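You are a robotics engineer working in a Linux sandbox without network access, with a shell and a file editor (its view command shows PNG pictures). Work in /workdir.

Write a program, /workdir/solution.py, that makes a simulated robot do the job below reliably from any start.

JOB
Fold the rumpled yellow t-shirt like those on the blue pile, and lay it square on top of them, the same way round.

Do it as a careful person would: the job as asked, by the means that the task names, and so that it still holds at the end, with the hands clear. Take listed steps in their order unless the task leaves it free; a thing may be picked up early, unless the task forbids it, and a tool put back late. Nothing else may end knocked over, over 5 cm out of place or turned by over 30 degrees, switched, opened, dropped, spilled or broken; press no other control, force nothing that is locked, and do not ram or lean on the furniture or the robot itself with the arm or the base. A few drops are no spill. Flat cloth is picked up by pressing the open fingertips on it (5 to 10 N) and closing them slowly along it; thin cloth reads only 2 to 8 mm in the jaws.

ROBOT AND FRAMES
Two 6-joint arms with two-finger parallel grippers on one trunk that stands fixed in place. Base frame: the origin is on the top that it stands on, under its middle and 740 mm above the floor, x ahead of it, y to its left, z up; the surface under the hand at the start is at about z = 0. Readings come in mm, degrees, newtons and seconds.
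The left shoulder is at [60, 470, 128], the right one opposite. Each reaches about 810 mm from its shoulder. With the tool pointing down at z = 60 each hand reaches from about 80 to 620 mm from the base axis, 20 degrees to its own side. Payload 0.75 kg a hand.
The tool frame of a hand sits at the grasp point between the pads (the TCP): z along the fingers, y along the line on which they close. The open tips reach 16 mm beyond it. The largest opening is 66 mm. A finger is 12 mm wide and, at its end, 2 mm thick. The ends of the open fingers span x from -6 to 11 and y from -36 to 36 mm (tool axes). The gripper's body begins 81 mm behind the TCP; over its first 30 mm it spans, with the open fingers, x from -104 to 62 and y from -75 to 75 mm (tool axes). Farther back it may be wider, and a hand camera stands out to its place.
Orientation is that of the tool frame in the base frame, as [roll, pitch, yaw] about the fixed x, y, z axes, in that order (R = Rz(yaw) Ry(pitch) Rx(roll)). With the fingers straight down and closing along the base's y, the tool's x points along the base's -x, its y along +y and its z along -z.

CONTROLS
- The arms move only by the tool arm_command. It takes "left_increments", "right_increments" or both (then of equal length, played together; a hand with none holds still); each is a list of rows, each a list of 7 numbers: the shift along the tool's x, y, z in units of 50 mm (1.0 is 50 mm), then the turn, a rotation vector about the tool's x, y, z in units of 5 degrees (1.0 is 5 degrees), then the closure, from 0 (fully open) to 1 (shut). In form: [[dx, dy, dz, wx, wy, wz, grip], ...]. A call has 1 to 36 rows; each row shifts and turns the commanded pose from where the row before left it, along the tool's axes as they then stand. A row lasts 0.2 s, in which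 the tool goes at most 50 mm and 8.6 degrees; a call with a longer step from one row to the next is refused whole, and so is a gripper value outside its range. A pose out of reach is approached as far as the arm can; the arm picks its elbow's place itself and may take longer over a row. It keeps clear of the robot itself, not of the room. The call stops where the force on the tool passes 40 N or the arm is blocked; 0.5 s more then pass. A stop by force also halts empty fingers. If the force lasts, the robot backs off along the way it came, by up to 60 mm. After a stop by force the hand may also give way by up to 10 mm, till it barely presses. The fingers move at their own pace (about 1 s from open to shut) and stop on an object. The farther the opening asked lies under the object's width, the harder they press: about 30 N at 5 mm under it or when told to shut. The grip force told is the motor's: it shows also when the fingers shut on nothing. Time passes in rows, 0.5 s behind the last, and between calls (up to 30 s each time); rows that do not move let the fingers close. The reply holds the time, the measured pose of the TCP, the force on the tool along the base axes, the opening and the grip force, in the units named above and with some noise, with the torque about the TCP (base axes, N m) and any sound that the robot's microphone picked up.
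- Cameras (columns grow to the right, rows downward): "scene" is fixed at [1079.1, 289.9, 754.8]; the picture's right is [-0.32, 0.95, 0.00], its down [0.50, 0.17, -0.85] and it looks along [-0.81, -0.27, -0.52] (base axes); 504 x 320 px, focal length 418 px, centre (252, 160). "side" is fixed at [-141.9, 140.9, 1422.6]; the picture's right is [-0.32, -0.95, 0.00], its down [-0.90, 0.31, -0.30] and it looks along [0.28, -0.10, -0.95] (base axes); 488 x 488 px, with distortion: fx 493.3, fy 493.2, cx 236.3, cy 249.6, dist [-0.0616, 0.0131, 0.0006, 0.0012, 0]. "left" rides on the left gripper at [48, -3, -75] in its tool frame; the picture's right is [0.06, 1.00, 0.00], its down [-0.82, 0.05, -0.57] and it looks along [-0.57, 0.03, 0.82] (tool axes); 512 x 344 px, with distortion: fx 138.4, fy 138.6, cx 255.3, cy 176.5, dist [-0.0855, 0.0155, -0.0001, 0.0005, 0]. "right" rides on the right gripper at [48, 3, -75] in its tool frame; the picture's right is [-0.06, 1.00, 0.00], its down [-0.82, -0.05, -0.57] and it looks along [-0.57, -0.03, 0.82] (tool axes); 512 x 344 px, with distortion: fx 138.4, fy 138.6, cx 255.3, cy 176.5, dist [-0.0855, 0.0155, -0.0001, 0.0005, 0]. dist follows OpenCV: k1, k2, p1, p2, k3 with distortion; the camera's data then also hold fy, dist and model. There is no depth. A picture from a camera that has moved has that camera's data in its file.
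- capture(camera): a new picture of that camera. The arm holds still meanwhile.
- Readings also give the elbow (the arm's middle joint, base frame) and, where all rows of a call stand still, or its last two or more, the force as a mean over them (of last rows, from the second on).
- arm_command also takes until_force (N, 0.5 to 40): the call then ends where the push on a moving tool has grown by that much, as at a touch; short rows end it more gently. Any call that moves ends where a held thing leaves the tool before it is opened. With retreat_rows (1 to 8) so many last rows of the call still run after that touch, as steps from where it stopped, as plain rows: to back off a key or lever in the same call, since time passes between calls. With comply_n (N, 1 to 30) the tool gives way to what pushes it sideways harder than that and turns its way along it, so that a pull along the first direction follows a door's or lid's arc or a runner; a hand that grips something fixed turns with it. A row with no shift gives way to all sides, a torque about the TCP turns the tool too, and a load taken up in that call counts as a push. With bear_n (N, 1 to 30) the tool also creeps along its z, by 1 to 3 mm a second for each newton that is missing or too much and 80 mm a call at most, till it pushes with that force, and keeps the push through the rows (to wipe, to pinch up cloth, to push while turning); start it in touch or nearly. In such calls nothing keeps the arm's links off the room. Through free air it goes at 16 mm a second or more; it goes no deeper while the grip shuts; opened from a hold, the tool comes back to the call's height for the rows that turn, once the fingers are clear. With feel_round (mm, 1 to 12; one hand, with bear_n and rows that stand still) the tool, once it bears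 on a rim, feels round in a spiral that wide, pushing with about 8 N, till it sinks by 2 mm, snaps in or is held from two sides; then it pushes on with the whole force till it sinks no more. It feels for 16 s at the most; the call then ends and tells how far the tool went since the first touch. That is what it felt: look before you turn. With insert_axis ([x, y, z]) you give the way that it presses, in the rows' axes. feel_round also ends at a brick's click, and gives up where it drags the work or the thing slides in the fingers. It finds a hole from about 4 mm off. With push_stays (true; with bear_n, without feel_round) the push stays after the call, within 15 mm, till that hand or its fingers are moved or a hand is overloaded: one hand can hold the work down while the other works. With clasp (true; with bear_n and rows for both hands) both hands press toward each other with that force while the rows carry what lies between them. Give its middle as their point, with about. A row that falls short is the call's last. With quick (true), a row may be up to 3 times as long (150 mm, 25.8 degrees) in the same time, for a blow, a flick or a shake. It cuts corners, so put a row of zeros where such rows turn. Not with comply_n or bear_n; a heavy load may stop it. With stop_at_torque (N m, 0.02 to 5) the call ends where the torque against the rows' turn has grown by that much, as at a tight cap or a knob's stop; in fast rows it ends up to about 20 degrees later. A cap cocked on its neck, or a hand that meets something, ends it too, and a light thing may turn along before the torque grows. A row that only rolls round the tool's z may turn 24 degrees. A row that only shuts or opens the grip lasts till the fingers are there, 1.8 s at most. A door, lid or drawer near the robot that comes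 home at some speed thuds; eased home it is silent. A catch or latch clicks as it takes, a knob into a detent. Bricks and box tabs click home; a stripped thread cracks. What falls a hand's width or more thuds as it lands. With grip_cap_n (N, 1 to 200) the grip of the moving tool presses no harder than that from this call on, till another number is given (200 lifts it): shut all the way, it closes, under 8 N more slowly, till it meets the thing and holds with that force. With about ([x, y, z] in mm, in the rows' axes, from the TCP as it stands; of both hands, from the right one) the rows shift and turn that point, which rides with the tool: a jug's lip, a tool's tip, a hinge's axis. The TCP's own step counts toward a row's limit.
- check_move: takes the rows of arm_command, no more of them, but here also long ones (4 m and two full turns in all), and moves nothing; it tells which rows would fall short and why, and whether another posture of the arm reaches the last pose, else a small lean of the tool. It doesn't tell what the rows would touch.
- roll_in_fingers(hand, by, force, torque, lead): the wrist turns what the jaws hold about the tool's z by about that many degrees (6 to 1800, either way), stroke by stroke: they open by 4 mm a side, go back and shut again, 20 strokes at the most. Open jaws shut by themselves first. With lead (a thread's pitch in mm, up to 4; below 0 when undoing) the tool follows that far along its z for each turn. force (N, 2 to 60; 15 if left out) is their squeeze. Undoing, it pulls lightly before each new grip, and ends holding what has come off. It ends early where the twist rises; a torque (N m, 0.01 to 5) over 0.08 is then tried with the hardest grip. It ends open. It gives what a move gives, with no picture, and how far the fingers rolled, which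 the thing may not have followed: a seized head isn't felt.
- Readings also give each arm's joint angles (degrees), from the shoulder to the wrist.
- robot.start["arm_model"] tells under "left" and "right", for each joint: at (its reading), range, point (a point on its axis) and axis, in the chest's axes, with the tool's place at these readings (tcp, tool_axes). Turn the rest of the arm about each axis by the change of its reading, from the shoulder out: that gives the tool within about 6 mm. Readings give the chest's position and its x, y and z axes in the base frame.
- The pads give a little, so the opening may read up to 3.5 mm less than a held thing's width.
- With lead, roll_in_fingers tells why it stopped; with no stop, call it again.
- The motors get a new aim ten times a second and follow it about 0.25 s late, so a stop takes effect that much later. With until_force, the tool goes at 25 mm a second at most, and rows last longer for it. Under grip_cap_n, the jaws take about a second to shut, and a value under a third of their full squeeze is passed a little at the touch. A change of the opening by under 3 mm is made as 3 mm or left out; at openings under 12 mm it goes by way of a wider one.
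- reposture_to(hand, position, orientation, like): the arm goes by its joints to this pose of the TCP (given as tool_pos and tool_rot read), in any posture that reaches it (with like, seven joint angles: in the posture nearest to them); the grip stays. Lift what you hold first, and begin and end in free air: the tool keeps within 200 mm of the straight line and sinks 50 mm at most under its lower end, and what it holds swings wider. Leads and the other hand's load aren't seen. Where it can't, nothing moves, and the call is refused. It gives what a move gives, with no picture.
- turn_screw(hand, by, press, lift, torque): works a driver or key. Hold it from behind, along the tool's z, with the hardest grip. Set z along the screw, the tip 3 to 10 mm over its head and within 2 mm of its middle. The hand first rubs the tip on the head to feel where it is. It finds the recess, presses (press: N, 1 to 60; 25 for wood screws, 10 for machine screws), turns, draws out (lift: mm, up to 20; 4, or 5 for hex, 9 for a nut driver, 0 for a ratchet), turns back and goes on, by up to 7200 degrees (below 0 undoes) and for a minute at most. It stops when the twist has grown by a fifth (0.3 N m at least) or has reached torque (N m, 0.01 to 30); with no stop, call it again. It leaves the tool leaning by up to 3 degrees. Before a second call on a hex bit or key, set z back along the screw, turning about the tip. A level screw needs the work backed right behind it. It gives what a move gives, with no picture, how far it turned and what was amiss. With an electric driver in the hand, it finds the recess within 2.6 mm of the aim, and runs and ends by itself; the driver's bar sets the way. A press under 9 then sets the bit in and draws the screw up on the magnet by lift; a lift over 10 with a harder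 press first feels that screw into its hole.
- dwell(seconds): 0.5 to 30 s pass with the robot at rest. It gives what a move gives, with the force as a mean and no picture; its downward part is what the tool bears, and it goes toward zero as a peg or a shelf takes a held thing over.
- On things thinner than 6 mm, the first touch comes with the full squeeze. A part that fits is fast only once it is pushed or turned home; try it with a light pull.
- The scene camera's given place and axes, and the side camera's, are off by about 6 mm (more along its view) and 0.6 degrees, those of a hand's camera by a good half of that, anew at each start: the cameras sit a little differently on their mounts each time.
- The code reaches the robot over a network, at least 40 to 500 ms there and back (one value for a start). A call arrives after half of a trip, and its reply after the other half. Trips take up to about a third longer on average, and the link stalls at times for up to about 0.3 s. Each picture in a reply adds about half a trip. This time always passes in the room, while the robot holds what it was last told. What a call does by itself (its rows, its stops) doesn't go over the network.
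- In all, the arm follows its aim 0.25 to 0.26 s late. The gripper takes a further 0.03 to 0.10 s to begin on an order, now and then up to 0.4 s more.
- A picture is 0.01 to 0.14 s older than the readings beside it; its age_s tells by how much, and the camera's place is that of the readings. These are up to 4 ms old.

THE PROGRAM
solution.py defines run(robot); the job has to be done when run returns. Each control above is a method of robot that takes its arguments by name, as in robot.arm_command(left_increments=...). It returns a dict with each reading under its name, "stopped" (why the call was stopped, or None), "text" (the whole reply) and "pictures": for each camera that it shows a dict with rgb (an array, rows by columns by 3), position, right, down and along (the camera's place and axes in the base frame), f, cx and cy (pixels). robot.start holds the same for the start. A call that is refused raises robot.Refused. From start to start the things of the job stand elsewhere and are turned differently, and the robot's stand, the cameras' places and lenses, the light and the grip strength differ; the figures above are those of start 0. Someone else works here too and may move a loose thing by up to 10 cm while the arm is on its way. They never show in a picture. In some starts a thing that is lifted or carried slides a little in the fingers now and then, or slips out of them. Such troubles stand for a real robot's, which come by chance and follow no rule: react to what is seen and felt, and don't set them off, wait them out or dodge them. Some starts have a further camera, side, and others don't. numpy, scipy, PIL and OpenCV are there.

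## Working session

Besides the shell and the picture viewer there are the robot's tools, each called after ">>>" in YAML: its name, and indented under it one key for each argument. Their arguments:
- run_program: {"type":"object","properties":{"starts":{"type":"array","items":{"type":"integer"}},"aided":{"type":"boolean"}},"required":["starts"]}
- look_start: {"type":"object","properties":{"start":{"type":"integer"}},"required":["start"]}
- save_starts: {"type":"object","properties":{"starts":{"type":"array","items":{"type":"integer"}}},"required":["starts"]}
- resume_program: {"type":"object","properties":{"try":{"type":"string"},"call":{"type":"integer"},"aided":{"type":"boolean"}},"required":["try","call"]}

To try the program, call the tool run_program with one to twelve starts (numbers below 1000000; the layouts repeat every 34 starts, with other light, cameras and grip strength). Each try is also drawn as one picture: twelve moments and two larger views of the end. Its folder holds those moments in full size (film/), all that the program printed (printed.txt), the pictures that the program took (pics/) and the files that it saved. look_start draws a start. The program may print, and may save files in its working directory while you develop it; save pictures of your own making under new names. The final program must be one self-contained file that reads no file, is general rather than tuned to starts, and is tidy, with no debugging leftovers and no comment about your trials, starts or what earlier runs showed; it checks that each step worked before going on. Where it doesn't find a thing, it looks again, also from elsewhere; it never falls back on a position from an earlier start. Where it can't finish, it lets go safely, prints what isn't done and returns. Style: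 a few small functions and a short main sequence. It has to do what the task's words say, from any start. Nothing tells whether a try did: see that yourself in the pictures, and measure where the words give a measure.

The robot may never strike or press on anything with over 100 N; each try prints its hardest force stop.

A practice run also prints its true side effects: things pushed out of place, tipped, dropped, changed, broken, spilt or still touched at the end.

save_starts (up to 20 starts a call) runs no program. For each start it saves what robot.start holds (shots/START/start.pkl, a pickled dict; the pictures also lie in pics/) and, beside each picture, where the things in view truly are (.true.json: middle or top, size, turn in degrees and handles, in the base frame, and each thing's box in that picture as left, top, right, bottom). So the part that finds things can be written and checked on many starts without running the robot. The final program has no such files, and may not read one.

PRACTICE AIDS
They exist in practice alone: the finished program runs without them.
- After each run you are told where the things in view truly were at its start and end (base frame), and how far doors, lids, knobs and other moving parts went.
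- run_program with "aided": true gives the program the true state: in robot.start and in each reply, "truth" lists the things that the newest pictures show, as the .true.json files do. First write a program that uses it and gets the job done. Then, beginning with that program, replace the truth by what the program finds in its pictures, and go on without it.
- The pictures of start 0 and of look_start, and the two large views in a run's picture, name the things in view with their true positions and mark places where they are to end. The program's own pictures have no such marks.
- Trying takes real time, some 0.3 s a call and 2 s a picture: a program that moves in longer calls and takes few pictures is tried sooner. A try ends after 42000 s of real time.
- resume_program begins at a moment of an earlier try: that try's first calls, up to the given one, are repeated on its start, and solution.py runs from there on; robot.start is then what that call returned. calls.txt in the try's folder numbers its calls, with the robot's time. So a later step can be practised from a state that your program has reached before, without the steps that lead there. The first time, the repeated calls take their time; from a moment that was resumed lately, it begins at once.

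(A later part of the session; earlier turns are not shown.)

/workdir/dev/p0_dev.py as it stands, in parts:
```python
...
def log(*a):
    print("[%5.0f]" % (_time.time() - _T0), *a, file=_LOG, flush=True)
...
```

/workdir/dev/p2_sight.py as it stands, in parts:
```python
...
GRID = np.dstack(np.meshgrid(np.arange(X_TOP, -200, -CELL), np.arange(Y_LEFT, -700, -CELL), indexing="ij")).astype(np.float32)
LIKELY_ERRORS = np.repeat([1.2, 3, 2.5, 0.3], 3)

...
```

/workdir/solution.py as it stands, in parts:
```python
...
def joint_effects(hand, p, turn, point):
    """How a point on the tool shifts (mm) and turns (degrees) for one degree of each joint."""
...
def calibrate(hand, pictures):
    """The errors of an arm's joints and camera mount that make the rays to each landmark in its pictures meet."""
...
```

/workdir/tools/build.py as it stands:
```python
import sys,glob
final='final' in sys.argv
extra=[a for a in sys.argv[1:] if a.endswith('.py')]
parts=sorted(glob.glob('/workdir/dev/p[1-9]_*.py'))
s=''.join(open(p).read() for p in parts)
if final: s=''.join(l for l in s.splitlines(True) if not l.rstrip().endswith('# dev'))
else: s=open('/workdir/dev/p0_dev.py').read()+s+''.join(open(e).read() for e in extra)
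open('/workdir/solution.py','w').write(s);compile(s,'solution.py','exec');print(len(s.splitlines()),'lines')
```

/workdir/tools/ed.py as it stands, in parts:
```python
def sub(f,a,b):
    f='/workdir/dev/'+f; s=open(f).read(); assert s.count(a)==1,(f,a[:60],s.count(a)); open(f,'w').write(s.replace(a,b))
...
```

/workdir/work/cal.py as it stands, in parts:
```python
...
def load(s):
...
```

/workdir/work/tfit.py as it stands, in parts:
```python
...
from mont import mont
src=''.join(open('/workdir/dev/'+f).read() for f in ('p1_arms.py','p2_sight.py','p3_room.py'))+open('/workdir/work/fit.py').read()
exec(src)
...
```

>>> run_program:
  starts: [15,18,19,25,20,22,23,29,27,28,46,89]
  aided: true

```text
start 15: the program ran to its end; ended at 35 s after 34 calls; force stops 0; side effects: none; picture: runs/050_start15/film.png
truly, at the start (base frame, mm): yellow t-shirt middle [279.0, -155.0, 28.0], its own corners (two of the hem, then the upper outer ends) [[214.0, -161.0, 2.0], [272.0, -232.0, 2.0], [310.0, -247.0, 1.0], [208.0, -94.0, 1.0]], the middle of its top edge [380.0, -138.0, 2.0], 21% lying open; folded blue t-shirt middle [521.0, -476.0, 31.0], turned -44.0 degrees; folded blue t-shirt middle [526.0, -483.0, 10.0], turned -46.0 degrees
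truly, at the end (base frame, mm): yellow t-shirt middle [279.0, -155.0, 28.0], its own corners (two of the hem, then the upper outer ends) [[214.0, -161.0, 2.0], [272.0, -232.0, 2.0], [310.0, -247.0, 1.0], [208.0, -94.0, 1.0]], the middle of its top edge [380.0, -138.0, 2.0], 21% lying open; folded blue t-shirt middle [521.0, -476.0, 31.0], turned -44.0 degrees; folded blue t-shirt middle [526.0, -483.0, 10.0], turned -46.0 degrees; sale sign middle [764.0, -297.0, 71.0], turned -45.0 degrees

start 18: the program ran to its end; ended at 42 s after 33 calls; force stops 0; side effects: none; picture: runs/050_start18/film.png
truly, at the start (base frame, mm): yellow t-shirt middle [203.0, -151.0, 28.0], its own corners (two of the hem, then the upper outer ends) [[138.0, -156.0, 2.0], [195.0, -228.0, 2.0], [233.0, -243.0, 1.0], [133.0, -89.0, 1.0]], the middle of its top edge [303.0, -135.0, 2.0], 20% lying open; folded blue t-shirt middle [485.0, -441.0, 31.0], turned -44.0 degrees; folded blue t-shirt middle [491.0, -447.0, 10.0], turned -46.0 degrees
truly, at the end (base frame, mm): yellow t-shirt middle [203.0, -151.0, 28.0], its own corners (two of the hem, then the upper outer ends) [[138.0, -156.0, 2.0], [195.0, -228.0, 2.0], [233.0, -243.0, 1.0], [133.0, -89.0, 1.0]], the middle of its top edge [303.0, -135.0, 2.0], 20% lying open; folded blue t-shirt middle [485.0, -441.0, 31.0], turned -44.0 degrees; folded blue t-shirt middle [491.0, -447.0, 10.0], turned -46.0 degrees; sale sign middle [728.0, -261.0, 71.0], turned -45.0 degrees

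start 19: the program ran to its end; ended at 36 s after 34 calls; force stops 0; side effects: none; picture: runs/050_start19/film.png
truly, at the start (base frame, mm): yellow t-shirt middle [183.0, -193.0, 28.0], its own corners (two of the hem, then the upper outer ends) [[141.0, -244.0, 2.0], [233.0, -252.0, 2.0], [270.0, -235.0, 1.0], [90.0, -202.0, 1.0]], the middle of its top edge [241.0, -110.0, 2.0], 21% lying open; folded blue t-shirt middle [485.0, -441.0, 31.0], turned -44.0 degrees; folded blue t-shirt middle [491.0, -448.0, 10.0], turned -46.0 degrees
truly, at the end (base frame, mm): yellow t-shirt middle [183.0, -193.0, 28.0], its own corners (two of the hem, then the upper outer ends) [[141.0, -244.0, 2.0], [233.0, -252.0, 2.0], [270.0, -235.0, 1.0], [90.0, -202.0, 1.0]], the middle of its top edge [241.0, -110.0, 2.0], 21% lying open; folded blue t-shirt middle [485.0, -441.0, 31.0], turned -44.0 degrees; folded blue t-shirt middle [491.0, -448.0, 10.0], turned -46.0 degrees; sale sign middle [728.0, -262.0, 71.0], turned -45.0 degrees

start 25: the program ran to its end; ended at 39 s after 34 calls; force stops 0; side effects: none; picture: runs/050_start25/film.png
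truly, at the start (base frame, mm): yellow t-shirt middle [193.0, -96.0, 28.0], its own corners (two of the hem, then the upper outer ends) [[133.0, -121.0, 2.0], [209.0, -172.0, 2.0], [250.0, -175.0, 1.0], [108.0, -59.0, 1.0]], the middle of its top edge [285.0, -51.0, 2.0], 20% lying open; folded blue t-shirt middle [485.0, -441.0, 31.0], turned -44.0 degrees; folded blue t-shirt middle [491.0, -448.0, 10.0], turned -46.0 degrees
truly, at the end (base frame, mm): yellow t-shirt middle [193.0, -96.0, 28.0], its own corners (two of the hem, then the upper outer ends) [[133.0, -121.0, 2.0], [209.0, -172.0, 2.0], [250.0, -175.0, 1.0], [108.0, -59.0, 1.0]], the middle of its top edge [285.0, -51.0, 2.0], 20% lying open; folded blue t-shirt middle [485.0, -441.0, 31.0], turned -44.0 degrees; folded blue t-shirt middle [491.0, -448.0, 10.0], turned -46.0 degrees; sale sign middle [728.0, -262.0, 71.0], turned -45.0 degrees

start 20: the program ran to its end; ended at 38 s after 33 calls; force stops 0; side effects: none; picture: runs/050_start20/film.png
truly, at the start (base frame, mm): yellow t-shirt middle [226.0, 137.0, 28.0], its own corners (two of the hem, then the upper outer ends) [[277.0, 96.0, 2.0], [285.0, 187.0, 2.0], [268.0, 224.0, 1.0], [233.0, 44.0, 1.0]], the middle of its top edge [143.0, 196.0, 2.0], 21% lying open; folded blue t-shirt middle [512.0, 414.0, 31.0], turned 46.0 degrees; folded blue t-shirt middle [518.0, 420.0, 10.0], turned 44.0 degrees; sale sign middle [332.0, 658.0, 71.0], turned 45.0 degrees
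truly, at the end (base frame, mm): yellow t-shirt middle [226.0, 137.0, 28.0], its own corners (two of the hem, then the upper outer ends) [[277.0, 96.0, 2.0], [285.0, 187.0, 2.0], [268.0, 224.0, 1.0], [233.0, 44.0, 1.0]], the middle of its top edge [143.0, 196.0, 2.0], 21% lying open; folded blue t-shirt middle [512.0, 414.0, 31.0], turned 46.0 degrees; folded blue t-shirt middle [518.0, 420.0, 10.0], turned 44.0 degrees; sale sign middle [332.0, 658.0, 71.0], turned 45.0 degrees

start 22: the program ran to its end; ended at 48 s after 33 calls; force stops 0; side effects: none; picture: runs/050_start22/film.png
truly, at the start (base frame, mm): yellow t-shirt middle [184.0, 76.0, 28.0], its own corners (two of the hem, then the upper outer ends) [[207.0, 15.0, 2.0], [260.0, 90.0, 2.0], [263.0, 131.0, 1.0], [145.0, -9.0, 1.0]], the middle of its top edge [140.0, 168.0, 2.0], 21% lying open; folded blue t-shirt middle [512.0, 414.0, 31.0], turned 46.0 degrees; folded blue t-shirt middle [518.0, 420.0, 10.0], turned 44.0 degrees
truly, at the end (base frame, mm): yellow t-shirt middle [184.0, 76.0, 28.0], its own corners (two of the hem, then the upper outer ends) [[207.0, 15.0, 2.0], [260.0, 90.0, 2.0], [263.0, 131.0, 1.0], [145.0, -9.0, 1.0]], the middle of its top edge [140.0, 168.0, 2.0], 21% lying open; folded blue t-shirt middle [512.0, 414.0, 31.0], turned 46.0 degrees; folded blue t-shirt middle [518.0, 420.0, 10.0], turned 44.0 degrees

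start 23: the program ran to its end; ended at 38 s after 34 calls; force stops 0; side effects: none; picture: runs/050_start23/film.png
truly, at the start (base frame, mm): yellow t-shirt middle [303.0, 97.0, 28.0], its own corners (two of the hem, then the upper outer ends) [[342.0, 45.0, 2.0], [373.0, 131.0, 2.0], [365.0, 172.0, 1.0], [288.0, 5.0, 1.0]], the middle of its top edge [236.0, 174.0, 2.0], 20% lying open; folded blue t-shirt middle [512.0, 414.0, 31.0], turned 46.0 degrees; sale sign middle [332.0, 658.0, 71.0], turned 45.0 degrees; folded blue t-shirt middle [518.0, 420.0, 10.0], turned 44.0 degrees
truly, at the end (base frame, mm): yellow t-shirt middle [303.0, 97.0, 28.0], its own corners (two of the hem, then the upper outer ends) [[342.0, 45.0, 2.0], [373.0, 131.0, 2.0], [365.0, 172.0, 1.0], [288.0, 5.0, 1.0]], the middle of its top edge [236.0, 174.0, 2.0], 20% lying open; folded blue t-shirt middle [512.0, 414.0, 31.0], turned 46.0 degrees; folded blue t-shirt middle [518.0, 420.0, 10.0], turned 44.0 degrees; sale sign middle [332.0, 658.0, 71.0], turned 45.0 degrees

start 29: the program ran to its end; ended at 44 s after 34 calls; force stops 0; side effects: none; picture: runs/050_start29/film.png
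truly, at the start (base frame, mm): yellow t-shirt middle [216.0, 54.0, 28.0], its own corners (two of the hem, then the upper outer ends) [[249.0, -3.0, 2.0], [290.0, 79.0, 2.0], [287.0, 120.0, 1.0], [190.0, -36.0, 1.0]], the middle of its top edge [159.0, 138.0, 2.0], 21% lying open; folded blue t-shirt middle [512.0, 414.0, 31.0], turned 46.0 degrees; folded blue t-shirt middle [518.0, 420.0, 10.0], turned 44.0 degrees; sale sign middle [332.0, 658.0, 71.0], turned 45.0 degrees
truly, at the end (base frame, mm): yellow t-shirt middle [216.0, 54.0, 28.0], its own corners (two of the hem, then the upper outer ends) [[249.0, -3.0, 2.0], [290.0, 79.0, 2.0], [287.0, 120.0, 1.0], [190.0, -36.0, 1.0]], the middle of its top edge [159.0, 138.0, 2.0], 21% lying open; folded blue t-shirt middle [512.0, 414.0, 31.0], turned 46.0 degrees; folded blue t-shirt middle [518.0, 420.0, 10.0], turned 44.0 degrees; sale sign middle [332.0, 658.0, 71.0], turned 45.0 degrees

start 27: the program ran to its end; ended at 33 s after 34 calls; force stops 0; side effects: none; picture: runs/050_start27/film.png
truly, at the start (base frame, mm): yellow t-shirt middle [144.0, -204.0, 28.0], its own corners (two of the hem, then the upper outer ends) [[197.0, -243.0, 2.0], [200.0, -151.0, 2.0], [181.0, -115.0, 1.0], [157.0, -297.0, 1.0]], the middle of its top edge [57.0, -151.0, 2.0], 21% lying open; folded blue t-shirt middle [119.0, 205.0, 31.0], turned 91.0 degrees; folded blue t-shirt middle [120.0, 213.0, 10.0], turned 89.0 degrees
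truly, at the end (base frame, mm): yellow t-shirt middle [144.0, -204.0, 28.0], its own corners (two of the hem, then the upper outer ends) [[197.0, -243.0, 2.0], [200.0, -151.0, 2.0], [181.0, -115.0, 1.0], [157.0, -297.0, 1.0]], the middle of its top edge [57.0, -151.0, 2.0], 21% lying open; folded blue t-shirt middle [119.0, 205.0, 31.0], turned 91.0 degrees; folded blue t-shirt middle [120.0, 213.0, 10.0], turned 89.0 degrees; sale sign middle [-180.0, 250.0, 71.0], turned 90.0 degrees

start 28: the program ran to its end; ended at 42 s after 33 calls; force stops 0; side effects: none; picture: runs/050_start28/film.png
truly, at the start (base frame, mm): yellow t-shirt middle [193.0, -248.0, 28.0], its own corners (two of the hem, then the upper outer ends) [[258.0, -260.0, 2.0], [221.0, -176.0, 2.0], [188.0, -152.0, 1.0], [245.0, -326.0, 1.0]], the middle of its top edge [92.0, -238.0, 2.0], 20% lying open; folded blue t-shirt middle [119.0, 205.0, 31.0], turned 91.0 degrees; folded blue t-shirt middle [120.0, 213.0, 10.0], turned 89.0 degrees
truly, at the end (base frame, mm): yellow t-shirt middle [193.0, -248.0, 28.0], its own corners (two of the hem, then the upper outer ends) [[258.0, -260.0, 2.0], [221.0, -176.0, 2.0], [188.0, -152.0, 1.0], [245.0, -326.0, 1.0]], the middle of its top edge [92.0, -238.0, 2.0], 20% lying open; folded blue t-shirt middle [119.0, 205.0, 31.0], turned 91.0 degrees; folded blue t-shirt middle [120.0, 213.0, 10.0], turned 89.0 degrees; sale sign middle [-180.0, 250.0, 71.0], turned 90.0 degrees

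start 46: the program ran to its end; ended at 36 s after 33 calls; force stops 0; side effects: none; picture: runs/050_start46/film.png
truly, at the start (base frame, mm): yellow t-shirt middle [222.0, -189.0, 28.0], its own corners (two of the hem, then the upper outer ends) [[282.0, -216.0, 2.0], [266.0, -126.0, 2.0], [240.0, -94.0, 1.0], [254.0, -277.0, 1.0]], the middle of its top edge [127.0, -155.0, 2.0], 20% lying open; folded blue t-shirt middle [219.0, 205.0, 31.0], turned 91.0 degrees; folded blue t-shirt middle [220.0, 213.0, 10.0], turned 89.0 degrees
truly, at the end (base frame, mm): yellow t-shirt middle [222.0, -189.0, 28.0], its own corners (two of the hem, then the upper outer ends) [[282.0, -216.0, 2.0], [266.0, -126.0, 2.0], [240.0, -94.0, 1.0], [254.0, -277.0, 1.0]], the middle of its top edge [127.0, -155.0, 2.0], 20% lying open; folded blue t-shirt middle [219.0, 205.0, 31.0], turned 91.0 degrees; folded blue t-shirt middle [220.0, 213.0, 10.0], turned 89.0 degrees; sale sign middle [-80.0, 250.0, 71.0], turned 90.0 degrees

start 89: the program ran to its end; ended at 37 s after 34 calls; force stops 0; side effects: none; picture: runs/050_start89/film.png
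truly, at the start (base frame, mm): yellow t-shirt middle [157.0, -238.0, 28.0], its own corners (two of the hem, then the upper outer ends) [[222.0, -250.0, 2.0], [185.0, -166.0, 2.0], [152.0, -142.0, 1.0], [209.0, -316.0, 1.0]], the middle of its top edge [56.0, -228.0, 2.0], 20% lying open; folded blue t-shirt middle [119.0, 205.0, 31.0], turned 91.0 degrees; folded blue t-shirt middle [120.0, 213.0, 10.0], turned 89.0 degrees
truly, at the end (base frame, mm): yellow t-shirt middle [157.0, -238.0, 28.0], its own corners (two of the hem, then the upper outer ends) [[222.0, -250.0, 2.0], [185.0, -166.0, 2.0], [152.0, -142.0, 1.0], [209.0, -316.0, 1.0]], the middle of its top edge [56.0, -228.0, 2.0], 20% lying open; folded blue t-shirt middle [119.0, 205.0, 31.0], turned 91.0 degrees; folded blue t-shirt middle [120.0, 213.0, 10.0], turned 89.0 degrees; sale sign middle [-180.0, 250.0, 71.0], turned 90.0 degrees
```

```bash
cd /workdir; for s in 15 18 19 25 20 22 23 29 27 28 46 89; do echo "== $s"; grep -h "calibrated" runs/050_start$s/log.txt | cut -c19- | sed 's/np.float64//g'; grep -h "RESULT" runs/050_start$s/log.txt | cut -c15- | tr '\n' ';'; echo; done; head -14 runs/050_start18/log.txt | cut -c1-200
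```

```text
== 15
 [0.4, -0.2, 0.4, -0.8, -0.9, -3.1, -3.2, -2.7, 3.3, 0.2, 0.1, 0.1] [556, (0.131), (0.6)]
 [0.7, 0.5, -0.0, -1.8, 0.1, 1.7, 2.9, 0.0, -0.7, 0.2, 0.1, 0.1] [882, (0.078), (0.69)]
 over [-12.   4.] 0.1; right 0 [-6.  3.]; right 80 [-6. -1.]; right -80 [-2.  3.];
== 18
 [-1.3, 1.1, -0.9, 3.0, 1.2, 0.3, -0.5, 1.8, 1.8, -0.1, 0.2, 0.1] [551, (0.127), (0.59)]
 [-1.6, -0.1, -0.5, 4.3, -0.3, 2.3, 4.6, -0.5, 1.9, 0.1, 0.4, 0.3] [667, (0.104), (0.61)]
 over [-3. -4.] 1.2; right 0 [-0. -2.]; right 80 [ 1. -4.]; right -80 [1. 0.];
== 19
 [-0.6, 0.1, -0.5, 1.5, -1.1, -1.3, -0.9, 0.3, 0.5, -0.3, 0.2, 0.1] [703, (0.128), (0.59)]
 [-0.2, 0.2, -0.5, 0.6, -0.3, 0.8, -1.5, 1.4, 4.0, 0.0, -0.1, -0.0] [1068, (0.086), (0.67)]
 over [-4. -0.] -1.0; right 0 [-0. -1.]; right 80 [-1. -2.]; right -80 [ 1. -2.];
== 25
 [-1.6, 0.3, 0.3, 3.7, 0.7, -2.4, -0.3, -1.1, -2.8, -0.1, -0.1, -0.1] [444, (0.134), (0.57)]
 [-0.3, 0.1, 0.6, 0.8, -1.7, 1.3, 1.5, 1.9, -4.9, 0.0, 0.4, 0.3] [762, (0.089), (0.69)]
 over [-7. -0.] 0.1; right 0 [-1. -1.]; right 80 [-2. -3.]; right -80 [ 0. -0.];
== 20
 [0.8, 0.3, 0.2, -1.9, -0.7, 1.2, -2.3, -0.5, -1.4, -0.0, 0.0, 0.1] [577, (0.886), (0.39)]
 [-0.8, 0.1, -0.4, 1.8, -0.8, 0.6, -0.1, -3.1, 1.5, -0.1, 0.0, 0.0] [814, (0.137), (0.57)]
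 over [-2. -0.] 2.4; left 0 [-2. -1.]; left 80 [-2.  1.]; left -80 [-3. -1.];
== 22
 [-0.0, 0.1, 0.2, 0.0, 0.5, 0.7, -4.7, 4.4, 3.2, 0.1, 0.0, 0.1] [741, (2.275), (0.32)]
 [-0.2, -0.0, 0.4, 0.7, -0.8, -1.1, 3.2, -0.3, 2.0, -0.4, 0.2, 0.1] [582, (0.191), (0.51)]
 over [-4.  2.] 1.3; left 0 [-6.  1.]; left 80 [-2. -3.]; left -80 [-1.  7.];
== 23
 [0.5, 0.6, -0.8, -1.3, 0.4, -0.5, 1.1, 1.8, 0.2, -0.4, -0.2, -0.1] [570, (0.893), (0.37)]
 [-0.9, -0.3, 0.1, 2.1, -0.5, -0.4, 1.7, -0.7, 1.0, 0.0, 0.2, 0.1] [871, (0.116), (0.61)]
 over [-3. -5.] 1.5; left 0 [-4. -5.]; left 80 [ 0. -2.]; left -80 [-8. -2.];
== 29
 [0.6, 1.1, -0.5, -1.1, -1.4, -4.3, -0.7, 0.1, 6.7, 0.2, 0.3, 0.2] [729, (0.523), (0.4)]
 [-0.8, 0.3, -0.5, 2.2, 0.4, -2.8, 1.7, -2.0, -2.7, 0.1, 0.2, 0.1] [872, (0.103), (0.62)]
 over [-5. -2.] 1.3; left 0 [-6. -2.]; left 80 [-9. -4.]; left -80 [-3. -5.];
== 27
 [0.2, 1.2, -0.5, -0.6, -0.6, 1.8, 1.1, 1.8, 5.3, 0.0, -0.1, -0.1] [839, (0.178), (0.51)]
 [2.1, 1.1, -1.1, -4.8, -0.1, 1.3, -1.2, -2.0, 6.5, -0.0, 0.0, 0.1] [667, (0.36), (0.46)]
 over [-8.  8.] -1.0; left 0 [-6.  5.]; left 80 [-6.  1.]; left -80 [-3.  6.];
== 28
 [-0.2, 0.7, -1.0, 1.0, 0.1, -5.0, 0.9, -0.1, 11.7, 0.1, 0.1, -0.0] [557, (1.913), (0.34)]
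 [-0.9, -0.4, 0.2, 2.2, -2.9, 3.1, -1.4, 2.4, -0.8, -0.1, 0.2, 0.2] [624, (0.173), (0.51)]
 over [-8. 11.] 0.6; left 0 [-4.  9.]; left 80 [-10.   4.]; left -80 [3. 5.];
== 46
 [-1.0, 2.1, -1.5, 2.4, -0.0, -1.3, 2.6, 4.9, -0.2, 0.2, -0.1, -0.1] [537, (3.47), (0.32)]
 [-0.5, 0.2, -0.3, 1.0, 1.0, -2.2, 0.6, -1.8, 2.1, 0.0, 0.3, 0.2] [628, (0.134), (0.54)]
 over [-9.  4.] 0.6; left 0 [-9.  4.]; left 80 [-4.  2.]; left -80 [-8. 10.];
== 89
 [-0.0, 1.7, -2.0, 0.4, 0.3, -3.2, -1.2, 5.3, 5.7, -0.0, -0.1, -0.1] [820, (0.69), (0.42)]
 [0.4, 0.6, -1.0, -1.0, -1.3, -0.3, 3.7, 1.7, 10.7, 0.3, -0.0, -0.1] [679, (0.637), (0.44)]
 over [-10.  12.] 2.0; left 0 [-6. 12.]; left 80 [-8.  8.]; left -80 [-1. 11.];
[    4] t=2.4 | l [390, 471, 392] e[0, 1, 0] w66.0 F[3, 1, 4] | r [389, -470, 384] e[-1, 0, -8] w66.0 F[0, 1, -4]  
[    8] t=5.1 | l [435, 403, 356] e[-1, 0, 0] w66.0 F[2, 0, 2] | r [436, -405, 360] e[1, -2, 4] w66.0 F[2, 1, 2]  
[   11] t=8.1 | l [319, 193, 348] e[-1, 2, -7] w66.0 F[-2, 2, -3] | r [319, -193, 352] e[-1, -2, -4] w66.0 F[-1, -2, -2]  
[   14] t=10.6 | l [289, 234, 393] e[-3, -3, 0] w66.0 F[-3, 2, -4] | r [289, -235, 393] e[-4, 2, 0] w66.0 F[-2, -2, -5]  
[   17] t=13.1 | l [244, 221, 319] e[2, -1, 5] w66.0 F[1, 0, 1] | r [244, -220, 321] e[2, 1, 7] w66.0 F[0, 0, 2]  
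[   20] t=15.9 | l [373, 426, 312] e[-2, 0, -2] w66.0 F[-4, 0, -3] | r [373, -426, 311] e[-2, 0, -3] w66.0 F[-3, 0, -4]  
[   23] t=19.1 | l [299, 381, 396] e[2, 1, 1] w66.0 F[-2, 2, -6] | r [299, -380, 397] e[2, 0, 1] w66.0 F[-2, -1, -6]  
[   27] t=22.2 | l [247, 182, 394] e[1, 1, -2] w66.0 F[-1, 4, -6] | r [248, -183, 393] e[1, -2, -2] w66.0 F[-3, -5, -5]  
[   33] calibrated [-1.3, 1.1, -0.9, 3.0, 1.2, 0.3, -0.5, 1.8, 1.8, -0.1, 0.2, 0.1] [551, np.float64(0.127), np.float64(0.59)]
[   38] calibrated [-1.6, -0.1, -0.5, 4.3, -0.3, 2.3, 4.6, -0.5, 1.9, 0.1, 0.4, 0.3] [667, np.float64(0.104), np.float64(0.61)]
[   42] t=29.3 | l [260, 472, 272] e[1, -1, 6] w66.0 F[1, -2, 3] | r [493, -456, 304] e[-1, 4, 1] w66.0 F[-7, 0, -5]  
[   43] pile [ 486. -446.] 47 [485.0, -441.0, 31.0] -44.0 [491.0, -447.0, -46.0]
[   43] RESULT over [-3. -4.] 1.2
[   44] t=31.5 | l [261, 473, 267] e[1, -1, 1] w66.0 F[2, 0, 2] | r [515, -458, 131] e[3, 0, 6] w66.0 F[1, 0, 2]  
```

```bash
cd /workdir; python tools/build.py final >/dev/null; cp solution.py work/sol2.py; ls runs/050_start46/pics | head -8; cat > work/cal5.py <<'E'
import sys,json,glob; sys.path.insert(0,'work')
import numpy as np, cv2, pickle, sol2 as S
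from scipy.spatial.transform import Rotation as R
np.set_printoptions(precision=1,suppress=True,linewidth=190)
X=pickle.load(open('work/calX2.pkl','rb'))
lm=S.landmarks; C={}
S.landmarks=lambda p: C.setdefault(p['name'],None) or C.__setitem__(p['name'],lm(p)) or C[p['name']]
for s in map(int,sys.argv[1].split(',')):
    st=pickle.load(open('runs/049_start%d/cal.pkl'%s,'rb'))[2][0]
    for h in S.HANDS:
        T0=R.from_euler('xyz',st[0][h+'_tool_rot'],degrees=True); p=st[1][h]
        mount=T0.inv()*R.from_matrix(np.array([p['right'],p['down'],p['along']]).T); off=T0.inv().apply(p['position']-np.array(st[0][h+'_tool_pos']))
        P=[]
        for f in [f for f in sorted(glob.glob('runs/050_start%d/pics/*_%s.png'%(s,h))) if '/000_' not in f][:8]:
            p=json.load(open(f[:-4]+'.json')); p['rgb']=cv2.imread(f)[...,::-1]; p['name']=f
            ax=np.array([p[k] for k in ('right','down','along')]); p['pose']=np.array(p['position']),R.from_matrix(ax.T); T=p['pose'][1]*mount.inv()
            p['effects']=np.vstack([S.joint_effects(h,p['pose'][0]-T.apply(off),T,p['pose'][0]),np.kron(np.eye(2),ax)]); P.append(p)
        x=X[s,h]; print(s,h,'ref',np.r_[x[:6],x[9:],x[6:9]])
        for pr in ([1.2]*3+[3]*3+[2.5]*3+[.3]*3,[1.2,.15,.15,3,3,3,1.2,1.2,1.2,.15,.15,.15]):
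            S.LIKELY_ERRORS=np.array(pr); print('         ',S.calibrate(h,P))
E
cat runs/050_start46/pics/*_left.json | head -c 700; python work/cal5.py 46,28,89,22
```

```text
000_left.json
000_left.png
000_right.json
000_right.png
000_scene.json
000_scene.png
000_side.json
000_side.png
{"position": [347.9, 465.9, 276.7], "right": [-0.0606, 0.9982, 0.0047], "down": [0.828, 0.0477, 0.5587], "along": [0.5575, 0.0378, -0.8294], "f": 138.4, "cx": 255.3, "cy": 176.5, "fy": 138.6, "dist": [-0.0855, 0.0155, -0.0001, 0.0005, 0], "model": "radial", "age_s": 0.028}{"position": [305.7, 468.6, 413.9], "right": [-0.0512, 0.9981, -0.0324], "down": [0.2766, 0.0454, 0.9599], "along": [0.9597, 0.0402, -0.2784], "f": 138.4, "cx": 255.3, "cy": 176.5, "fy": 138.6, "dist": [-0.0855, 0.0155, -0.0001, 0.0005, 0], "model": "radial", "age_s": 0.047}{"position": [349.7, 416.3, 340.3], "right": [0.1475, 0.9879, -0.0488], "down": [-0.2446, 0.0842, 0.966], "along": [0.9584, -0.1305, 0.254], "f": 138.4,46 left ref [ 1.2  0.5 -0.3 -2.3  0.4  1.5 -2.9  2.4 -4.4 -0.4  0.1  0.1]
          [-1.   2.1 -1.6  2.4 -0.  -1.3  2.6  5.  -0.2  0.2 -0.1 -0.1]
          [-1.   0.2  0.1  2.4  0.2 -1.4 -0.3  0.9  0.1  0.  -0.  -0. ]
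46 right ref [-0.5  0.2 -0.   1.   0.8 -2.4 -1.4 -4.4  3.2 -0.   0.4  0.2]
          [-0.5  0.2 -0.3  1.   1.  -2.2  0.6 -1.8  2.1  0.   0.3  0.2]
          [-0.5 -0.  -0.1  1.   0.9 -2.2  0.8 -1.   2.3  0.1  0.2  0.1]
28 left ref [ 0.4 -0.2 -0.  -1.  -0.   5.4  0.6  0.5 -6.3  0.1  0.2  0.1]
          [-0.2  0.7 -1.   0.9  0.1 -4.9  0.9 -0.3 11.8  0.1  0.1 -0. ]
          [-0.3 -0.  -0.1  0.9 -0.1 -5.1  0.1 -0.3  1.5 -0.   0.1  0. ]
28 right ref [-1.1 -0.3 -0.   2.2 -2.9  2.8 -3.2  0.1 -4.1 -0.3  0.2  0.3]
          [-0.9 -0.5  0.2  2.2 -2.9  3.1 -1.6  2.5 -0.8 -0.1  0.2  0.2]
          [-0.9 -0.1 -0.   2.2 -3.1  3.1 -1.   1.4 -1.  -0.1  0.1  0.1]
89 left ref [ 0.2 -0.2 -0.4 -0.4  0.5  3.1 -2.3  2.3 -0.2 -0.3 -0.2 -0.1]
          [-0.   1.7 -2.   0.4  0.3 -3.2 -1.   5.3  5.7 -0.  -0.1 -0.1]
          [-0.2 -0.1 -0.2  0.4  0.2 -3.1 -0.4  0.8  0.9 -0.2 -0.1 -0.1]
89 right ref [ 0.4  0.  -0.4 -0.9 -1.3 -0.3  4.   1.3 -0.5  0.1 -0.  -0.1]
          [ 0.4  0.6 -1.  -1.  -1.3 -0.3  3.7  1.6 10.7  0.3 -0.  -0.1]
          [ 0.4 -0.1 -0.1 -1.  -1.6 -0.4  0.1  0.1  2.9  0.1 -0.  -0. ]
22 left ref [ 0.1  0.4 -0.1 -0.1  0.7 -1.1 -0.3  0.1 -2.7 -0.1 -0.2 -0.1]
          [-0.   0.1  0.2  0.   0.5  0.7 -4.7  4.5  3.2  0.1  0.   0.1]
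          [-0.   0.1  0.1  0.   0.6  0.8 -2.7  1.2  3.2  0.1 -0.   0. ]
22 right ref [-0.4 -0.3  0.6  0.8 -0.9 -0.9 -0.5  3.2 -2.  -0.6  0.1  0. ]
          [-0.2 -0.   0.3  0.7 -0.8 -1.1  3.2 -0.2  2.  -0.4  0.2  0.1]
          [-0.3  0.1  0.1  0.7 -0.6 -1.1  0.3  0.5  0.3 -0.2  0.1  0.1]
```

```bash
cd /workdir; python - <<'E'
import sys; sys.path.insert(0,'tools')
from ed import *
sub('p2_sight.py','np.repeat([1.2, 3, 2.5, 0.3], 3)','np.repeat([1.2, 0.15, 3, 1, 0.15], [1, 2, 3, 3, 3])')
E
for s in 18 25 20 22 29; do echo "== $s"; grep -n -B5 "\] pile" runs/048_start$s/log.txt | tail -n +13 | grep -v "w66.0 F.*|.*w66" | cut -c12-150; done
```

```text
== 18

 t=236.2 | r [573, -568, 25] e[0, -2, -1] w66.0 F[4, -1, 2]  
 t=242.9 | r [290, -264, 27] e[2, -3, 0] w66.0 F[4, 1, -1]  
 t=245.1 | r [296, -286, 148] e[-5, 2, -4] w66.0 F[0, 0, -4]  
 t=249.3 | l [260, 479, 269] e[0, -1, 3] w64.0 F[0, -1, 2] | r [270, -132, 307] e[1, -1, 1] w66.0 F[-3, -8, -5]  
 t=251.2 | l [261, 479, 267] e[1, -1, 1] w64.0 F[1, -2, 3] | r [328, -180, 345] e[1, 5, -1] w66.0 F[4, 4, 5]  
 pile [ 351. -173.] 13 [330.0, -143.0, 31.0] -80.0 [325.0, -146.0, -82.0]

 t=325.9 | l [187, -112, 79] e[13, -2, -105] w36.3 F[-1, 0, -4] | r [258, -241, 91] e[31, 10, -93] w36.5 F[4, 2, 0]  ["right hand out of re
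 t=327.2 | l [187, -94, 92] e[-73, -574, -174] w36.3 F[0, -10, 0] | r [256, -243, 88] e[-104, -80, -218] w36.5 F[0, 0, -1]  ["right hand ou
 saved 49 laid
 laid [[19.0, -0.0], [-49.0, -17.0]] None {'shirt': {'name': 'yellow t-shirt', 'centre': [334.0, -149.0, 57.0], 'corners': [[413.0, -27.0, 
 t=329.2 | l [193, -54, 106] e[-67, -534, -160] w39.3 F[0, -9, 0] | r [256, -243, 90] e[-103, -79, -216] w39.5 F[-1, -1, -1]  ["right hand 
 pile [ 369. -152.] 14 [330.0, -143.0, 31.0] -80.0 [325.0, -146.0, -82.0]

 t=336.2 | r [335, -18, 24] e[0, 2, 0] w66.0 F[-4, -9, 1]  
 t=342.4 | r [438, -358, 33] e[3, 22, 7] w66.0 F[0, 10, 14]  
 t=344.4 | r [421, -366, 136] e[-2, -14, -14] w66.0 F[-1, 0, -3]  
 pile [ 420. -517.] 18 [419.0, -481.0, 31.0] -81.0 [416.0, -481.0, -84.0]
== 25
 t=223.7 | l [259, 479, 272] e[-1, -1, 6] w63.5 F[-1, 0, 0] | r [578, -550, 141] e[2, 1, 10] w63.5 F[3, -1, 3]  
 t=226.2 | r [571, -546, 31] e[2, -2, 5] w63.5 F[2, -1, 2]  
 t=232.1 | r [314, -280, 25] e[1, -3, -3] w63.5 F[5, 2, -1]  
 t=234.2 | r [322, -302, 146] e[-6, 2, -7] w63.5 F[-1, -1, -3]  
 t=238.1 | l [261, 479, 270] e[1, -1, 4] w63.5 F[0, -1, 3] | r [292, -156, 307] e[0, -2, 1] w63.5 F[-4, -5, -5]  
 pile [ 286. -190.] 32 [287.0, -174.0, 31.0] -60.0 [289.0, -180.0, -62.0]

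 t=298.1 | r [209, -72, 24] e[-5, 1, 0] w66.0 F[0, 2, 1]  
 t=304.0 | r [407, -367, 21] e[1, 4, -4] w66.0 F[4, 4, 2]  
 t=306.1 | r [388, -352, 140] e[0, -4, -10] w66.0 F[0, 1, -3]  
 pile [ 467. -454.] 35 [471.0, -438.0, 31.0] -54.0 [478.0, -446.0, -56.0]
== 20
 t=327.1 | l [598, 522, 16] e[-1, 0, -9] w65.9 F[13, 3, 0]  
 t=333.0 | l [369, 224, 36] e[4, 2, 8] w65.9 F[3, -1, -1]  
 t=335.1 | l [375, 247, 150] e[-2, -3, -3] w65.9 F[0, 0, -3]  
 t=339.1 | l [326, 137, 312] e[3, 5, 6] w65.9 F[-4, 6, -5] | r [262, -480, 270] e[2, 0, 4] w64.3 F[1, 1, 3]  
 pile [348. 151.] 161 [329.0, 128.0, 31.0] 69.0 [350.0, 168.0, 66.0]
 t=342.1 | l [395, 279, 142] e[1, -4, 11] w65.9 F[0, -1, 1] | r [261, -480, 267] e[1, 0, 1] w64.3 F[2, 1, 4]  
 t=344.6 | l [392, 274, 29] e[1, 0, 3] w65.9 F[0, -1, 2]  
 t=346.1 | l [376, 220, 24] e[-1, 3, -4] w65.9 F[-4, 4, 0]  
 t=348.2 | l [385, 242, 141] e[-4, -2, -12] w65.9 F[0, -1, -2]  
 t=350.7 | l [326, 142, 308] e[1, 2, 2] w65.9 F[-4, 5, -5] | r [260, -480, 266] e[0, 0, 0] w64.3 F[2, 1, 2]  
 pile [336. 119.] 164 [318.0, 94.0, 31.0] 72.0 [338.0, 136.0, 70.0]

 t=399.3 | l [329, 135, 307] e[5, 1, 2] w63.5 F[3, -2, 1] | r [262, -479, 282] e[2, 1, 16] w63.5 F[4, 1, 3]  
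 t=400.5 | l [316, 121, 308] e[3, 0, 2] w63.5 F[4, -5, 5] | r [260, -480, 273] e[0, 0, 7] w63.5 F[4, 0, 3]  
 saved 48 laid
 laid [[-7.0, 25.0], [50.0, -25.0]] [-20.  30.] {'shirt': {'name': 'yellow t-shirt', 'centre': [343.0, 71.0, 53.0], 'corners': [[291.0, 191
 t=401.7 | l [320, 137, 309] e[-4, 2, 4] w63.5 F[-4, 5, -4] | r [260, -481, 269] e[0, -1, 3] w63.5 F[4, 1, 3]  
 pile [352.  96.] 165 [319.0, 86.0, 31.0] 70.0 [338.0, 138.0, 69.0]
 t=405.1 | l [309, -39, 132] e[0, -1, 3] w63.5 F[-2, 7, -1] | r [260, -481, 268] e[0, -1, 2] w63.5 F[2, 0, 4]  
 t=407.6 | l [312, -32, 26] e[0, -1, 2] w63.5 F[-3, 7, 0]  
 t=413.5 | l [447, 325, 31] e[-2, -14, 6] w65.9 F[1, -7, 6]  
 t=415.6 | l [429, 328, 137] e[-2, 13, -13] w65.9 F[0, 0, -4]  
 t=419.9 | l [497, 428, 302] e[4, 2, -3] w65.9 F[9, -1, 5] | r [260, -481, 266] e[0, -1, 0] w63.5 F[2, -1, 3]  
 pile [502. 426.] 143 [488.0, 431.0, 31.0] 48.0 [486.0, 431.0, 47.0]
== 22
 t=280.7 | l [601, 509, 18] e[0, -1, -8] w63.8 F[10, 0, -1]  
 t=286.8 | l [382, 228, 32] e[3, 4, 5] w63.8 F[1, 0, 0]  
 t=289.2 | l [387, 250, 148] e[-3, -2, -4] w63.8 F[0, 0, -2]  
 t=293.5 | l [336, 145, 305] e[4, 0, -1] w63.8 F[0, 0, -3] | r [261, -480, 270] e[1, 0, 4] w64.2 F[1, 1, 2]  
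 pile [340. 130.] 163 [336.0, 135.0, 31.0] 71.0 [341.0, 141.0, 69.0]

 t=357.7 | l [289, -6, 137] e[-4, 0, 7] w63.5 F[-4, 11, -2] | r [261, -480, 275] e[1, 0, 9] w63.8 F[4, 1, 4]  
 t=360.4 | l [299, 2, 30] e[1, 0, 6] w63.5 F[0, 1, 2]  
 t=366.5 | l [437, 326, 31] e[0, -13, 5] w63.5 F[-1, -6, 7]  
 t=368.9 | l [418, 329, 140] e[2, 11, -10] w63.5 F[0, 0, -3]  
 t=373.6 | l [481, 418, 303] e[3, 1, -2] w63.5 F[7, 0, 4] | r [260, -480, 270] e[0, 0, 4] w63.8 F[2, 0, 3]  
 pile [521. 386.] 132 [517.0, 401.0, 31.0] 38.0 [516.0, 400.0, 39.0]
== 29

 t=203.4 | l [600, 505, 21] e[0, 0, -5] w65.8 F[10, 2, -1]  
 t=209.4 | l [352, 231, 34] e[1, 4, 6] w65.8 F[-2, 2, 2]  
 t=211.6 | l [356, 253, 148] e[-2, -3, -5] w65.8 F[1, -1, -3]  
 t=216.1 | l [327, 134, 309] e[4, 2, 3] w65.8 F[-4, 6, -5] | r [260, -479, 269] e[0, 1, 3] w65.9 F[1, 1, 3]  
 t=217.9 | l [276, 141, 345] e[4, -7, 0] w65.8 F[3, -4, 4] | r [261, -480, 267] e[1, 0, 1] w65.9 F[1, 1, 3]  
 pile [306.  43.] 148 [363.0, 122.0, 31.0] 83.0 [367.0, 128.0, 81.0]
 t=221.0 | l [258, 479, 273] e[-2, -1, 7] w65.8 F[1, 1, 3] | r [267, -88, 302] e[1, -4, -4] w65.9 F[-4, -5, -4]  
 saved 16 packet
 packet [227. 186.] [ 284. -106.] -85.91438341140747
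 t=223.8 | l [258, 480, 269] e[-2, 0, 3] w65.8 F[0, -1, 2] | r [329, 64, 129] e[4, -2, 1] w65.9 F[-1, -2, 1]  
 t=227.9 | l [269, 112, 301] e[-1, 6, -4] w65.8 F[-2, 5, -3] | r [256, -481, 265] e[-4, -1, -1] w65.9 F[0, -1, -3]  
 pile [311.  32.] 148 [363.0, 122.0, 31.0] 83.0 [367.0, 128.0, 81.0]

 t=234.0 | l [236, -84, 39] e[-1, -4, 14] w65.4 F[-3, 6, 11]  
 t=240.1 | l [464, 309, 27] e[1, -9, 2] w65.8 F[2, -5, 8]  
 t=242.3 | l [453, 300, 135] e[1, 10, -15] w65.8 F[1, 0, -2]  
 t=246.3 | l [485, 418, 305] e[2, -2, 0] w65.8 F[6, -2, 4] | r [260, -480, 267] e[0, 0, 1] w65.9 F[-2, -1, 0]  
 t=248.1 | l [422, 375, 350] e[0, 4, 5] w65.8 F[4, 0, 4] | r [260, -480, 267] e[0, 0, 1] w65.9 F[-1, -1, 0]  
 pile [494. 339.] 130 [578.0, 395.0, 31.0] 51.0 [572.0, 395.0, 49.0]
 t=251.5 | l [380, 245, 137] e[-1, -1, 9] w65.8 F[0, -1, 2] | r [260, -479, 267] e[0, 1, 1] w65.9 F[-1, 0, 0]  
 t=254.2 | l [388, 250, 25] e[0, -2, 2] w65.9 F[0, -1, 6]  
 t=256.2 | l [464, 301, 25] e[-5, -3, -1] w65.8 F[-6, 0, 6]  
 t=258.4 | l [452, 288, 137] e[3, 6, -14] w65.8 F[1, 1, -2]  
 t=261.1 | l [485, 394, 305] e[-2, 0, 0] w65.8 F[-5, 1, -2] | r [261, -479, 267] e[1, 1, 1] w65.9 F[2, 0, 2]  
 pile [527. 365.] 129 [593.0, 409.0, 31.0] 52.0 [587.0, 408.0, 51.0]
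 t=264.5 | l [618, 245, 136] e[-2, 3, 6] w65.8 F[1, 1, 2] | r [261, -479, 266] e[1, 1, 0] w65.9 F[2, 0, 3]  
 t=267.1 | l [618, 244, 27] e[3, -5, 1] w65.8 F[-8, 4, 4]  
 t=269.2 | l [561, 305, 33] e[5, -1, 7] w66.0 F[-9, 4, 8]  
 t=271.5 | l [568, 287, 134] e[1, 4, -18] w65.8 F[11, -6, 2]  
 t=273.9 | l [493, 410, 306] e[3, -3, 0] w65.8 F[8, 0, 5] | r [261, -479, 265] e[1, 1, -1] w65.9 F[3, 1, 2]  
 pile [509. 391.] 136 [575.0, 454.0, 31.0] 31.0 [586.0, 440.0, 42.0]
```

```bash
cd /workdir; cat > tools/seq.py <<'E'
import sys,glob,re
for r in sys.argv[1:]:
  for d in sorted(glob.glob('/workdir/runs/%s_start*'%r),key=lambda d:int(d.split('start')[1])):
    o=[];t=0
    for l in open(d+'/log.txt'):
        w=l[8:].split()
        if not w: continue
        if w[0].startswith('t='): t=float(w[0][2:])
        elif w[0]=='span': o.append('OPEN')
        elif w[0]=='state': o.append('side%s/%s'%(w[2],w[3]) if w[1]=='side' else '%s:%s%s/%s'%(w[4],w[1][2:4],w[2][0],w[3]))
        elif w[0]=='crease': o[-1]+='(%s)'%','.join(re.findall(r'\d+',l[8:])[2:])
        elif w[0] in('strip','packet'): o.append(w[0]+'x'.join(re.findall(r'\d+',l[8:])[:2]))
        elif w[0]=='straddled': o.append('g'+'/'.join(re.findall(r'[\d.]+',l[8:])))
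        elif w[0]=='laid': o.append('LAID'+re.sub(r'\.0|\.| {.*','',l[12:].strip()).replace(', ',','))
        elif w[0]=='TROUBLE': o.append('!'+' '.join(w[1:])[-28:]+'!')
        elif w[0]=='closed' and min(map(float,re.findall(r'[\d.]+',l[8:])))<0.8: o.append('miss')
    print(d.split('start')[1],'t%d'%t,' '.join(o))
E
python tools/seq.py 043 044 048; grep -h "out of re" runs/048_start{18,25}/log.txt | cut -c9-520 | sed -n '1p;2p;$p'
```

```text
0 t302 side0/36 OPEN side2/94 0:96d/25(151) 1:96u/27(110) 2:96d/22(113) strip422x203 packet208x220 g6.8/6.8 LAID[ 22 -13] [209 209] -4 !could not be slid into place!
1 t336 side0/29 OPEN side2/89 0:97u/18(159) 1:95d/20(93) strip425x186 !could not be slid into place! side0/36 miss OPEN !uld not be laid flat in time!
2 t353 side0/32 OPEN side2/106 0:97d/31(175) 1:96u/15(76) 2:96d/29(77) 3:96u/20(72) 4:96d/29(66) 5:96u/30(76) side2/105 0:96d/34(137) 1:87u/158(75) 2:77d/97 !uld not be laid flat in time!
3 t339 side0/29 OPEN side0/48 miss OPEN side1/81 OPEN side1/76 OPEN !uld not be laid flat in time!
4 t286 side0/31 OPEN side2/90 0:95u/27(144) 1:95d/19(91) strip433x197 packet205x214 g8.8/7.7 LAID[3 0] [215 200] -4
7 t303 side0/30 OPEN side2/94 0:95u/23(120) 1:96d/25(85) strip425x196 packet194x207 g7.7/6.7 LAID[-0 15] [211 201] -4
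8 t353 side0/35 OPEN side2/92 0:91u/50(139) 1:96d/11(73) 2:94u/16(101) 3:95d/6(83) strip433x193 packet206x200 g7.8/7.3 LAID[ 8 -7] [214 203] 0 !a hand was held up!
12 t336 side0/30 OPEN side0/86 OPEN side1/84 OPEN side2/97 0:83u/50(165) 1:77d/157 !uld not be laid flat in time!
13 t336 side0/29 OPEN side0/85 OPEN side2/99 0:97d/21(160) 1:96u/28(99) 2:93d/47(109) 3:90u/120(119) 4:88d/121(117) 5:90u/76(101) !uld not be laid flat in time!
17 t246 side0/29 OPEN side2/92 0:96u/19(104) 1:97d/22(88) strip426x183 packet202x194 g8.2/6.2 LAID[10 -2] [210 196] -4
55 t282 side0/30 OPEN side2/95 0:94u/20(112) 1:96d/15(104) strip426x188 packet210x186 g6.4/6.7 LAID[6 5] [209 194] 0
196 t316 side0/32 OPEN side1/82 OPEN side2/110 0:98u/20(164) 1:97d/15(78) 2:96u/20(96) 3:87d/85(20) 4:84u/96(56) 5:74d/135 !uld not be laid flat in time!
0 t318 side0/36 OPEN side2/102 0:96d/25 1:97u/22(91,97) 2:96d/21(78,93) strip425x171 !could not be slid into place! side0/40 miss !the shirt's end was not seen!
1 t338 side0/29 OPEN side2/60 0:83u/82 side2/97 0:97d/18 1:95u/25(61,73) 2:96d/15(71,90) strip431x178 !could not be slid into place! side0/34 OPEN !uld not be laid flat in time!
2 t368 side0/32 OPEN side2/103 0:97d/18 1:95u/29(75,54) 2:97d/24(76,79) strip421x165 !could not be slid into place! side0/34 miss OPEN !uld not be laid flat in time!
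3 t309 side0/29 OPEN side2/88 0:97u/23 1:95d/18(77,86) strip430x174 packet212x180 g7.0/7.5 LAID[[6,7],[33,1]] [  7 -12] !s not lie neatly on the pile!
4 t279 side0/31 OPEN side2/109 0:97u/9 1:96d/29(86,82) strip433x177 packet207x175 g7.3/8.8 LAID[[7,8],[22,-13]] [ 2 14]
7 t297 side0/30 OPEN side2/90 0:94u/20 1:96d/18(85,86) strip431x176 packet205x179 g7.2/7.7 LAID[[-1,23],[24,-4]] [-7  7]
8 t286 side0/35 OPEN side2/99 0:95u/11 1:94d/25(75,82) strip437x190 packet205x177 g8.1/7.3 LAID[[-4,21],[15,12]] [-14  -0]
12 t323 side0/30 OPEN side2/76 0:83u/71 side2/115 0:96d/35 1:94u/41(71,96) 2:94d/43(69,98) strip432x188 packet223x182 g6.1/6.4 !a hand was held up!
13 t315 side0/29 OPEN side2/74 0:94u/40 1:93d/92 side2/107 0:91u/58 1:92d/93 side2/109 0:89u/52 1:90d/111 side0/101 OPEN !uld not be laid flat in time!
17 t258 side0/29 OPEN side2/89 0:95u/22 1:97d/25(97,88) strip428x174 packet207x178 g8.6/5.1 LAID[[4,9],[13,1]] [ -3 -27]
55 t387 side0/30 OPEN side1/109 OPEN side2/84 0:9u/53 1:96d/27(53,104) 2:95u/22(88,88) 3:96d/21(80,85) strip432x165 packet209x167 g6.4/6.7 LAID[[12,-6],[15,7]] [ 5 -5]
196 t322 side0/32 OPEN side0/86 OPEN side2/101 0:96u/37 1:89d/122 side0/93 miss OPEN !uld not be laid flat in time!
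15 t325 side0/29 OPEN side2/81 0:79d/146 side2/81 0:80d/82 side2/79 0:85d/70 side1/98 OPEN side0/70 OPEN !uld not be laid flat in time!
18 t352 side0/37 OPEN side2/112 0:95d/25 1:95u/23(111,126) 2:94d/25(85,87) strip439x169 miss packet213x168 g4.2/6.2 packet210x165 g7.7/7.0 LAID[[19,-0],[-49,-17]] None !s not lie neatly on the pile!
19 t322 side0/31 OPEN side2/83 0:95u/40 1:96d/20(57,77) 2:93u/61 3:94d/35(59,72) 4:92u/73 5:93d/49 6:90u/98 side2/103 0:91d/71 1:87u/100 !uld not be laid flat in time!
20 t422 side0/37 OPEN side0/87 OPEN side2/94 0:95u/18 1:96d/18(88,105) 2:96u/20(77,81) 3:95d/22(80,80) strip433x173 packet215x178 g8.1/7.3 LAID[[-7,25],[50,-25]] [-20  30] !s not lie neatly on the pile!
22 t376 side0/34 OPEN side2/89 0:94u/27 1:97d/18(85,102) 2:96u/28(78,91) 3:96d/20(85,87) strip427x168 packet206x168 g6.8/8.4 LAID[[-2,8],[22,-12]] [-1  3]
23 t292 side0/30 OPEN side2/77 0:92d/74 1:94u/32(39,76) 2:93d/60 3:94u/47 4:92d/77 5:93u/65 6:92d/70 side2/106 0:90u/102 !uld not be laid flat in time!
25 t310 side0/30 OPEN side2/94 0:96d/20 1:95u/30(86,90) 2:94d/27(71,87) strip430x187 packet215x187 g7.2/6.5 LAID[[10,-1],[5,17]] [ 10 -38]
27 t386 side0/30 OPEN side0/77 OPEN side2/86 0:86u/33 side2/110 0:91d/46 1:96u/19(61,90) 2:96d/32(98,93) strip428x174 packet214x182 g7.2/2.7 packet212x182 g6.1/3.4 packet211x182 g7.2/2.3 !d shirt could not be gripped!
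28 t337 side0/32 OPEN side1/76 OPEN side2/89 0:80u/36 side2/107 0:93d/35 1:97u/24(50,64) 2:9d/90 side2/115 miss miss miss 0:87u/83 !uld not be laid flat in time!
29 t375 side0/29 OPEN side2/86 0:93u/29 1:96d/16(76,97) strip427x183 packet227x186 !ile is not where it was seen! side0/35 miss OPEN !uld not be laid flat in time!
46 t313 side0/37 OPEN side1/74 OPEN side2/86 0:80d/122 side2/103 0:79d/139 side1/105 OPEN side1/81 OPEN !uld not be laid flat in time!
89 t348 side0/29 OPEN side1/99 OPEN side2/83 0:90u/70 1:96d/21(56,100) 2:96u/20(96,91) 3:95d/20(81,85) strip432x163 packet213x167 g7.1/7.1 LAID[[-1,11],[11,4]] [ -5 -18]
t=325.9 | l [187, -112, 79] e[13, -2, -105] w36.3 F[-1, 0, -4] | r [258, -241, 91] e[31, 10, -93] w36.5 F[4, 2, 0]  ["right hand out of reach, approached as far as the arm can: row 2 (row 2: the arm can't take that pose from this posture; short by 15.0 mm and 2.0 degrees)"]
t=327.2 | l [187, -94, 92] e[-73, -574, -174] w36.3 F[0, -10, 0] | r [256, -243, 88] e[-104, -80, -218] w36.5 F[0, 0, -1]  ["right hand out of reach, approached as far as the arm can: row 1 (row 1: the arm can't take that pose from this posture; short by 6.0 mm and 1.0 degrees)"]
t=287.0 | l [167, -170, 72] e[55, -21, -100] w36.0 F[0, 8, 2] | r [243, -288, 77] e[21, 35, -111] w36.2 F[2, -1, 0]  ["left hand out of reach, approached as far as the arm can: row 1 (row 1: the arm would meet the robot's body; short by 6.0 mm and 0.0 degrees)"]
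```

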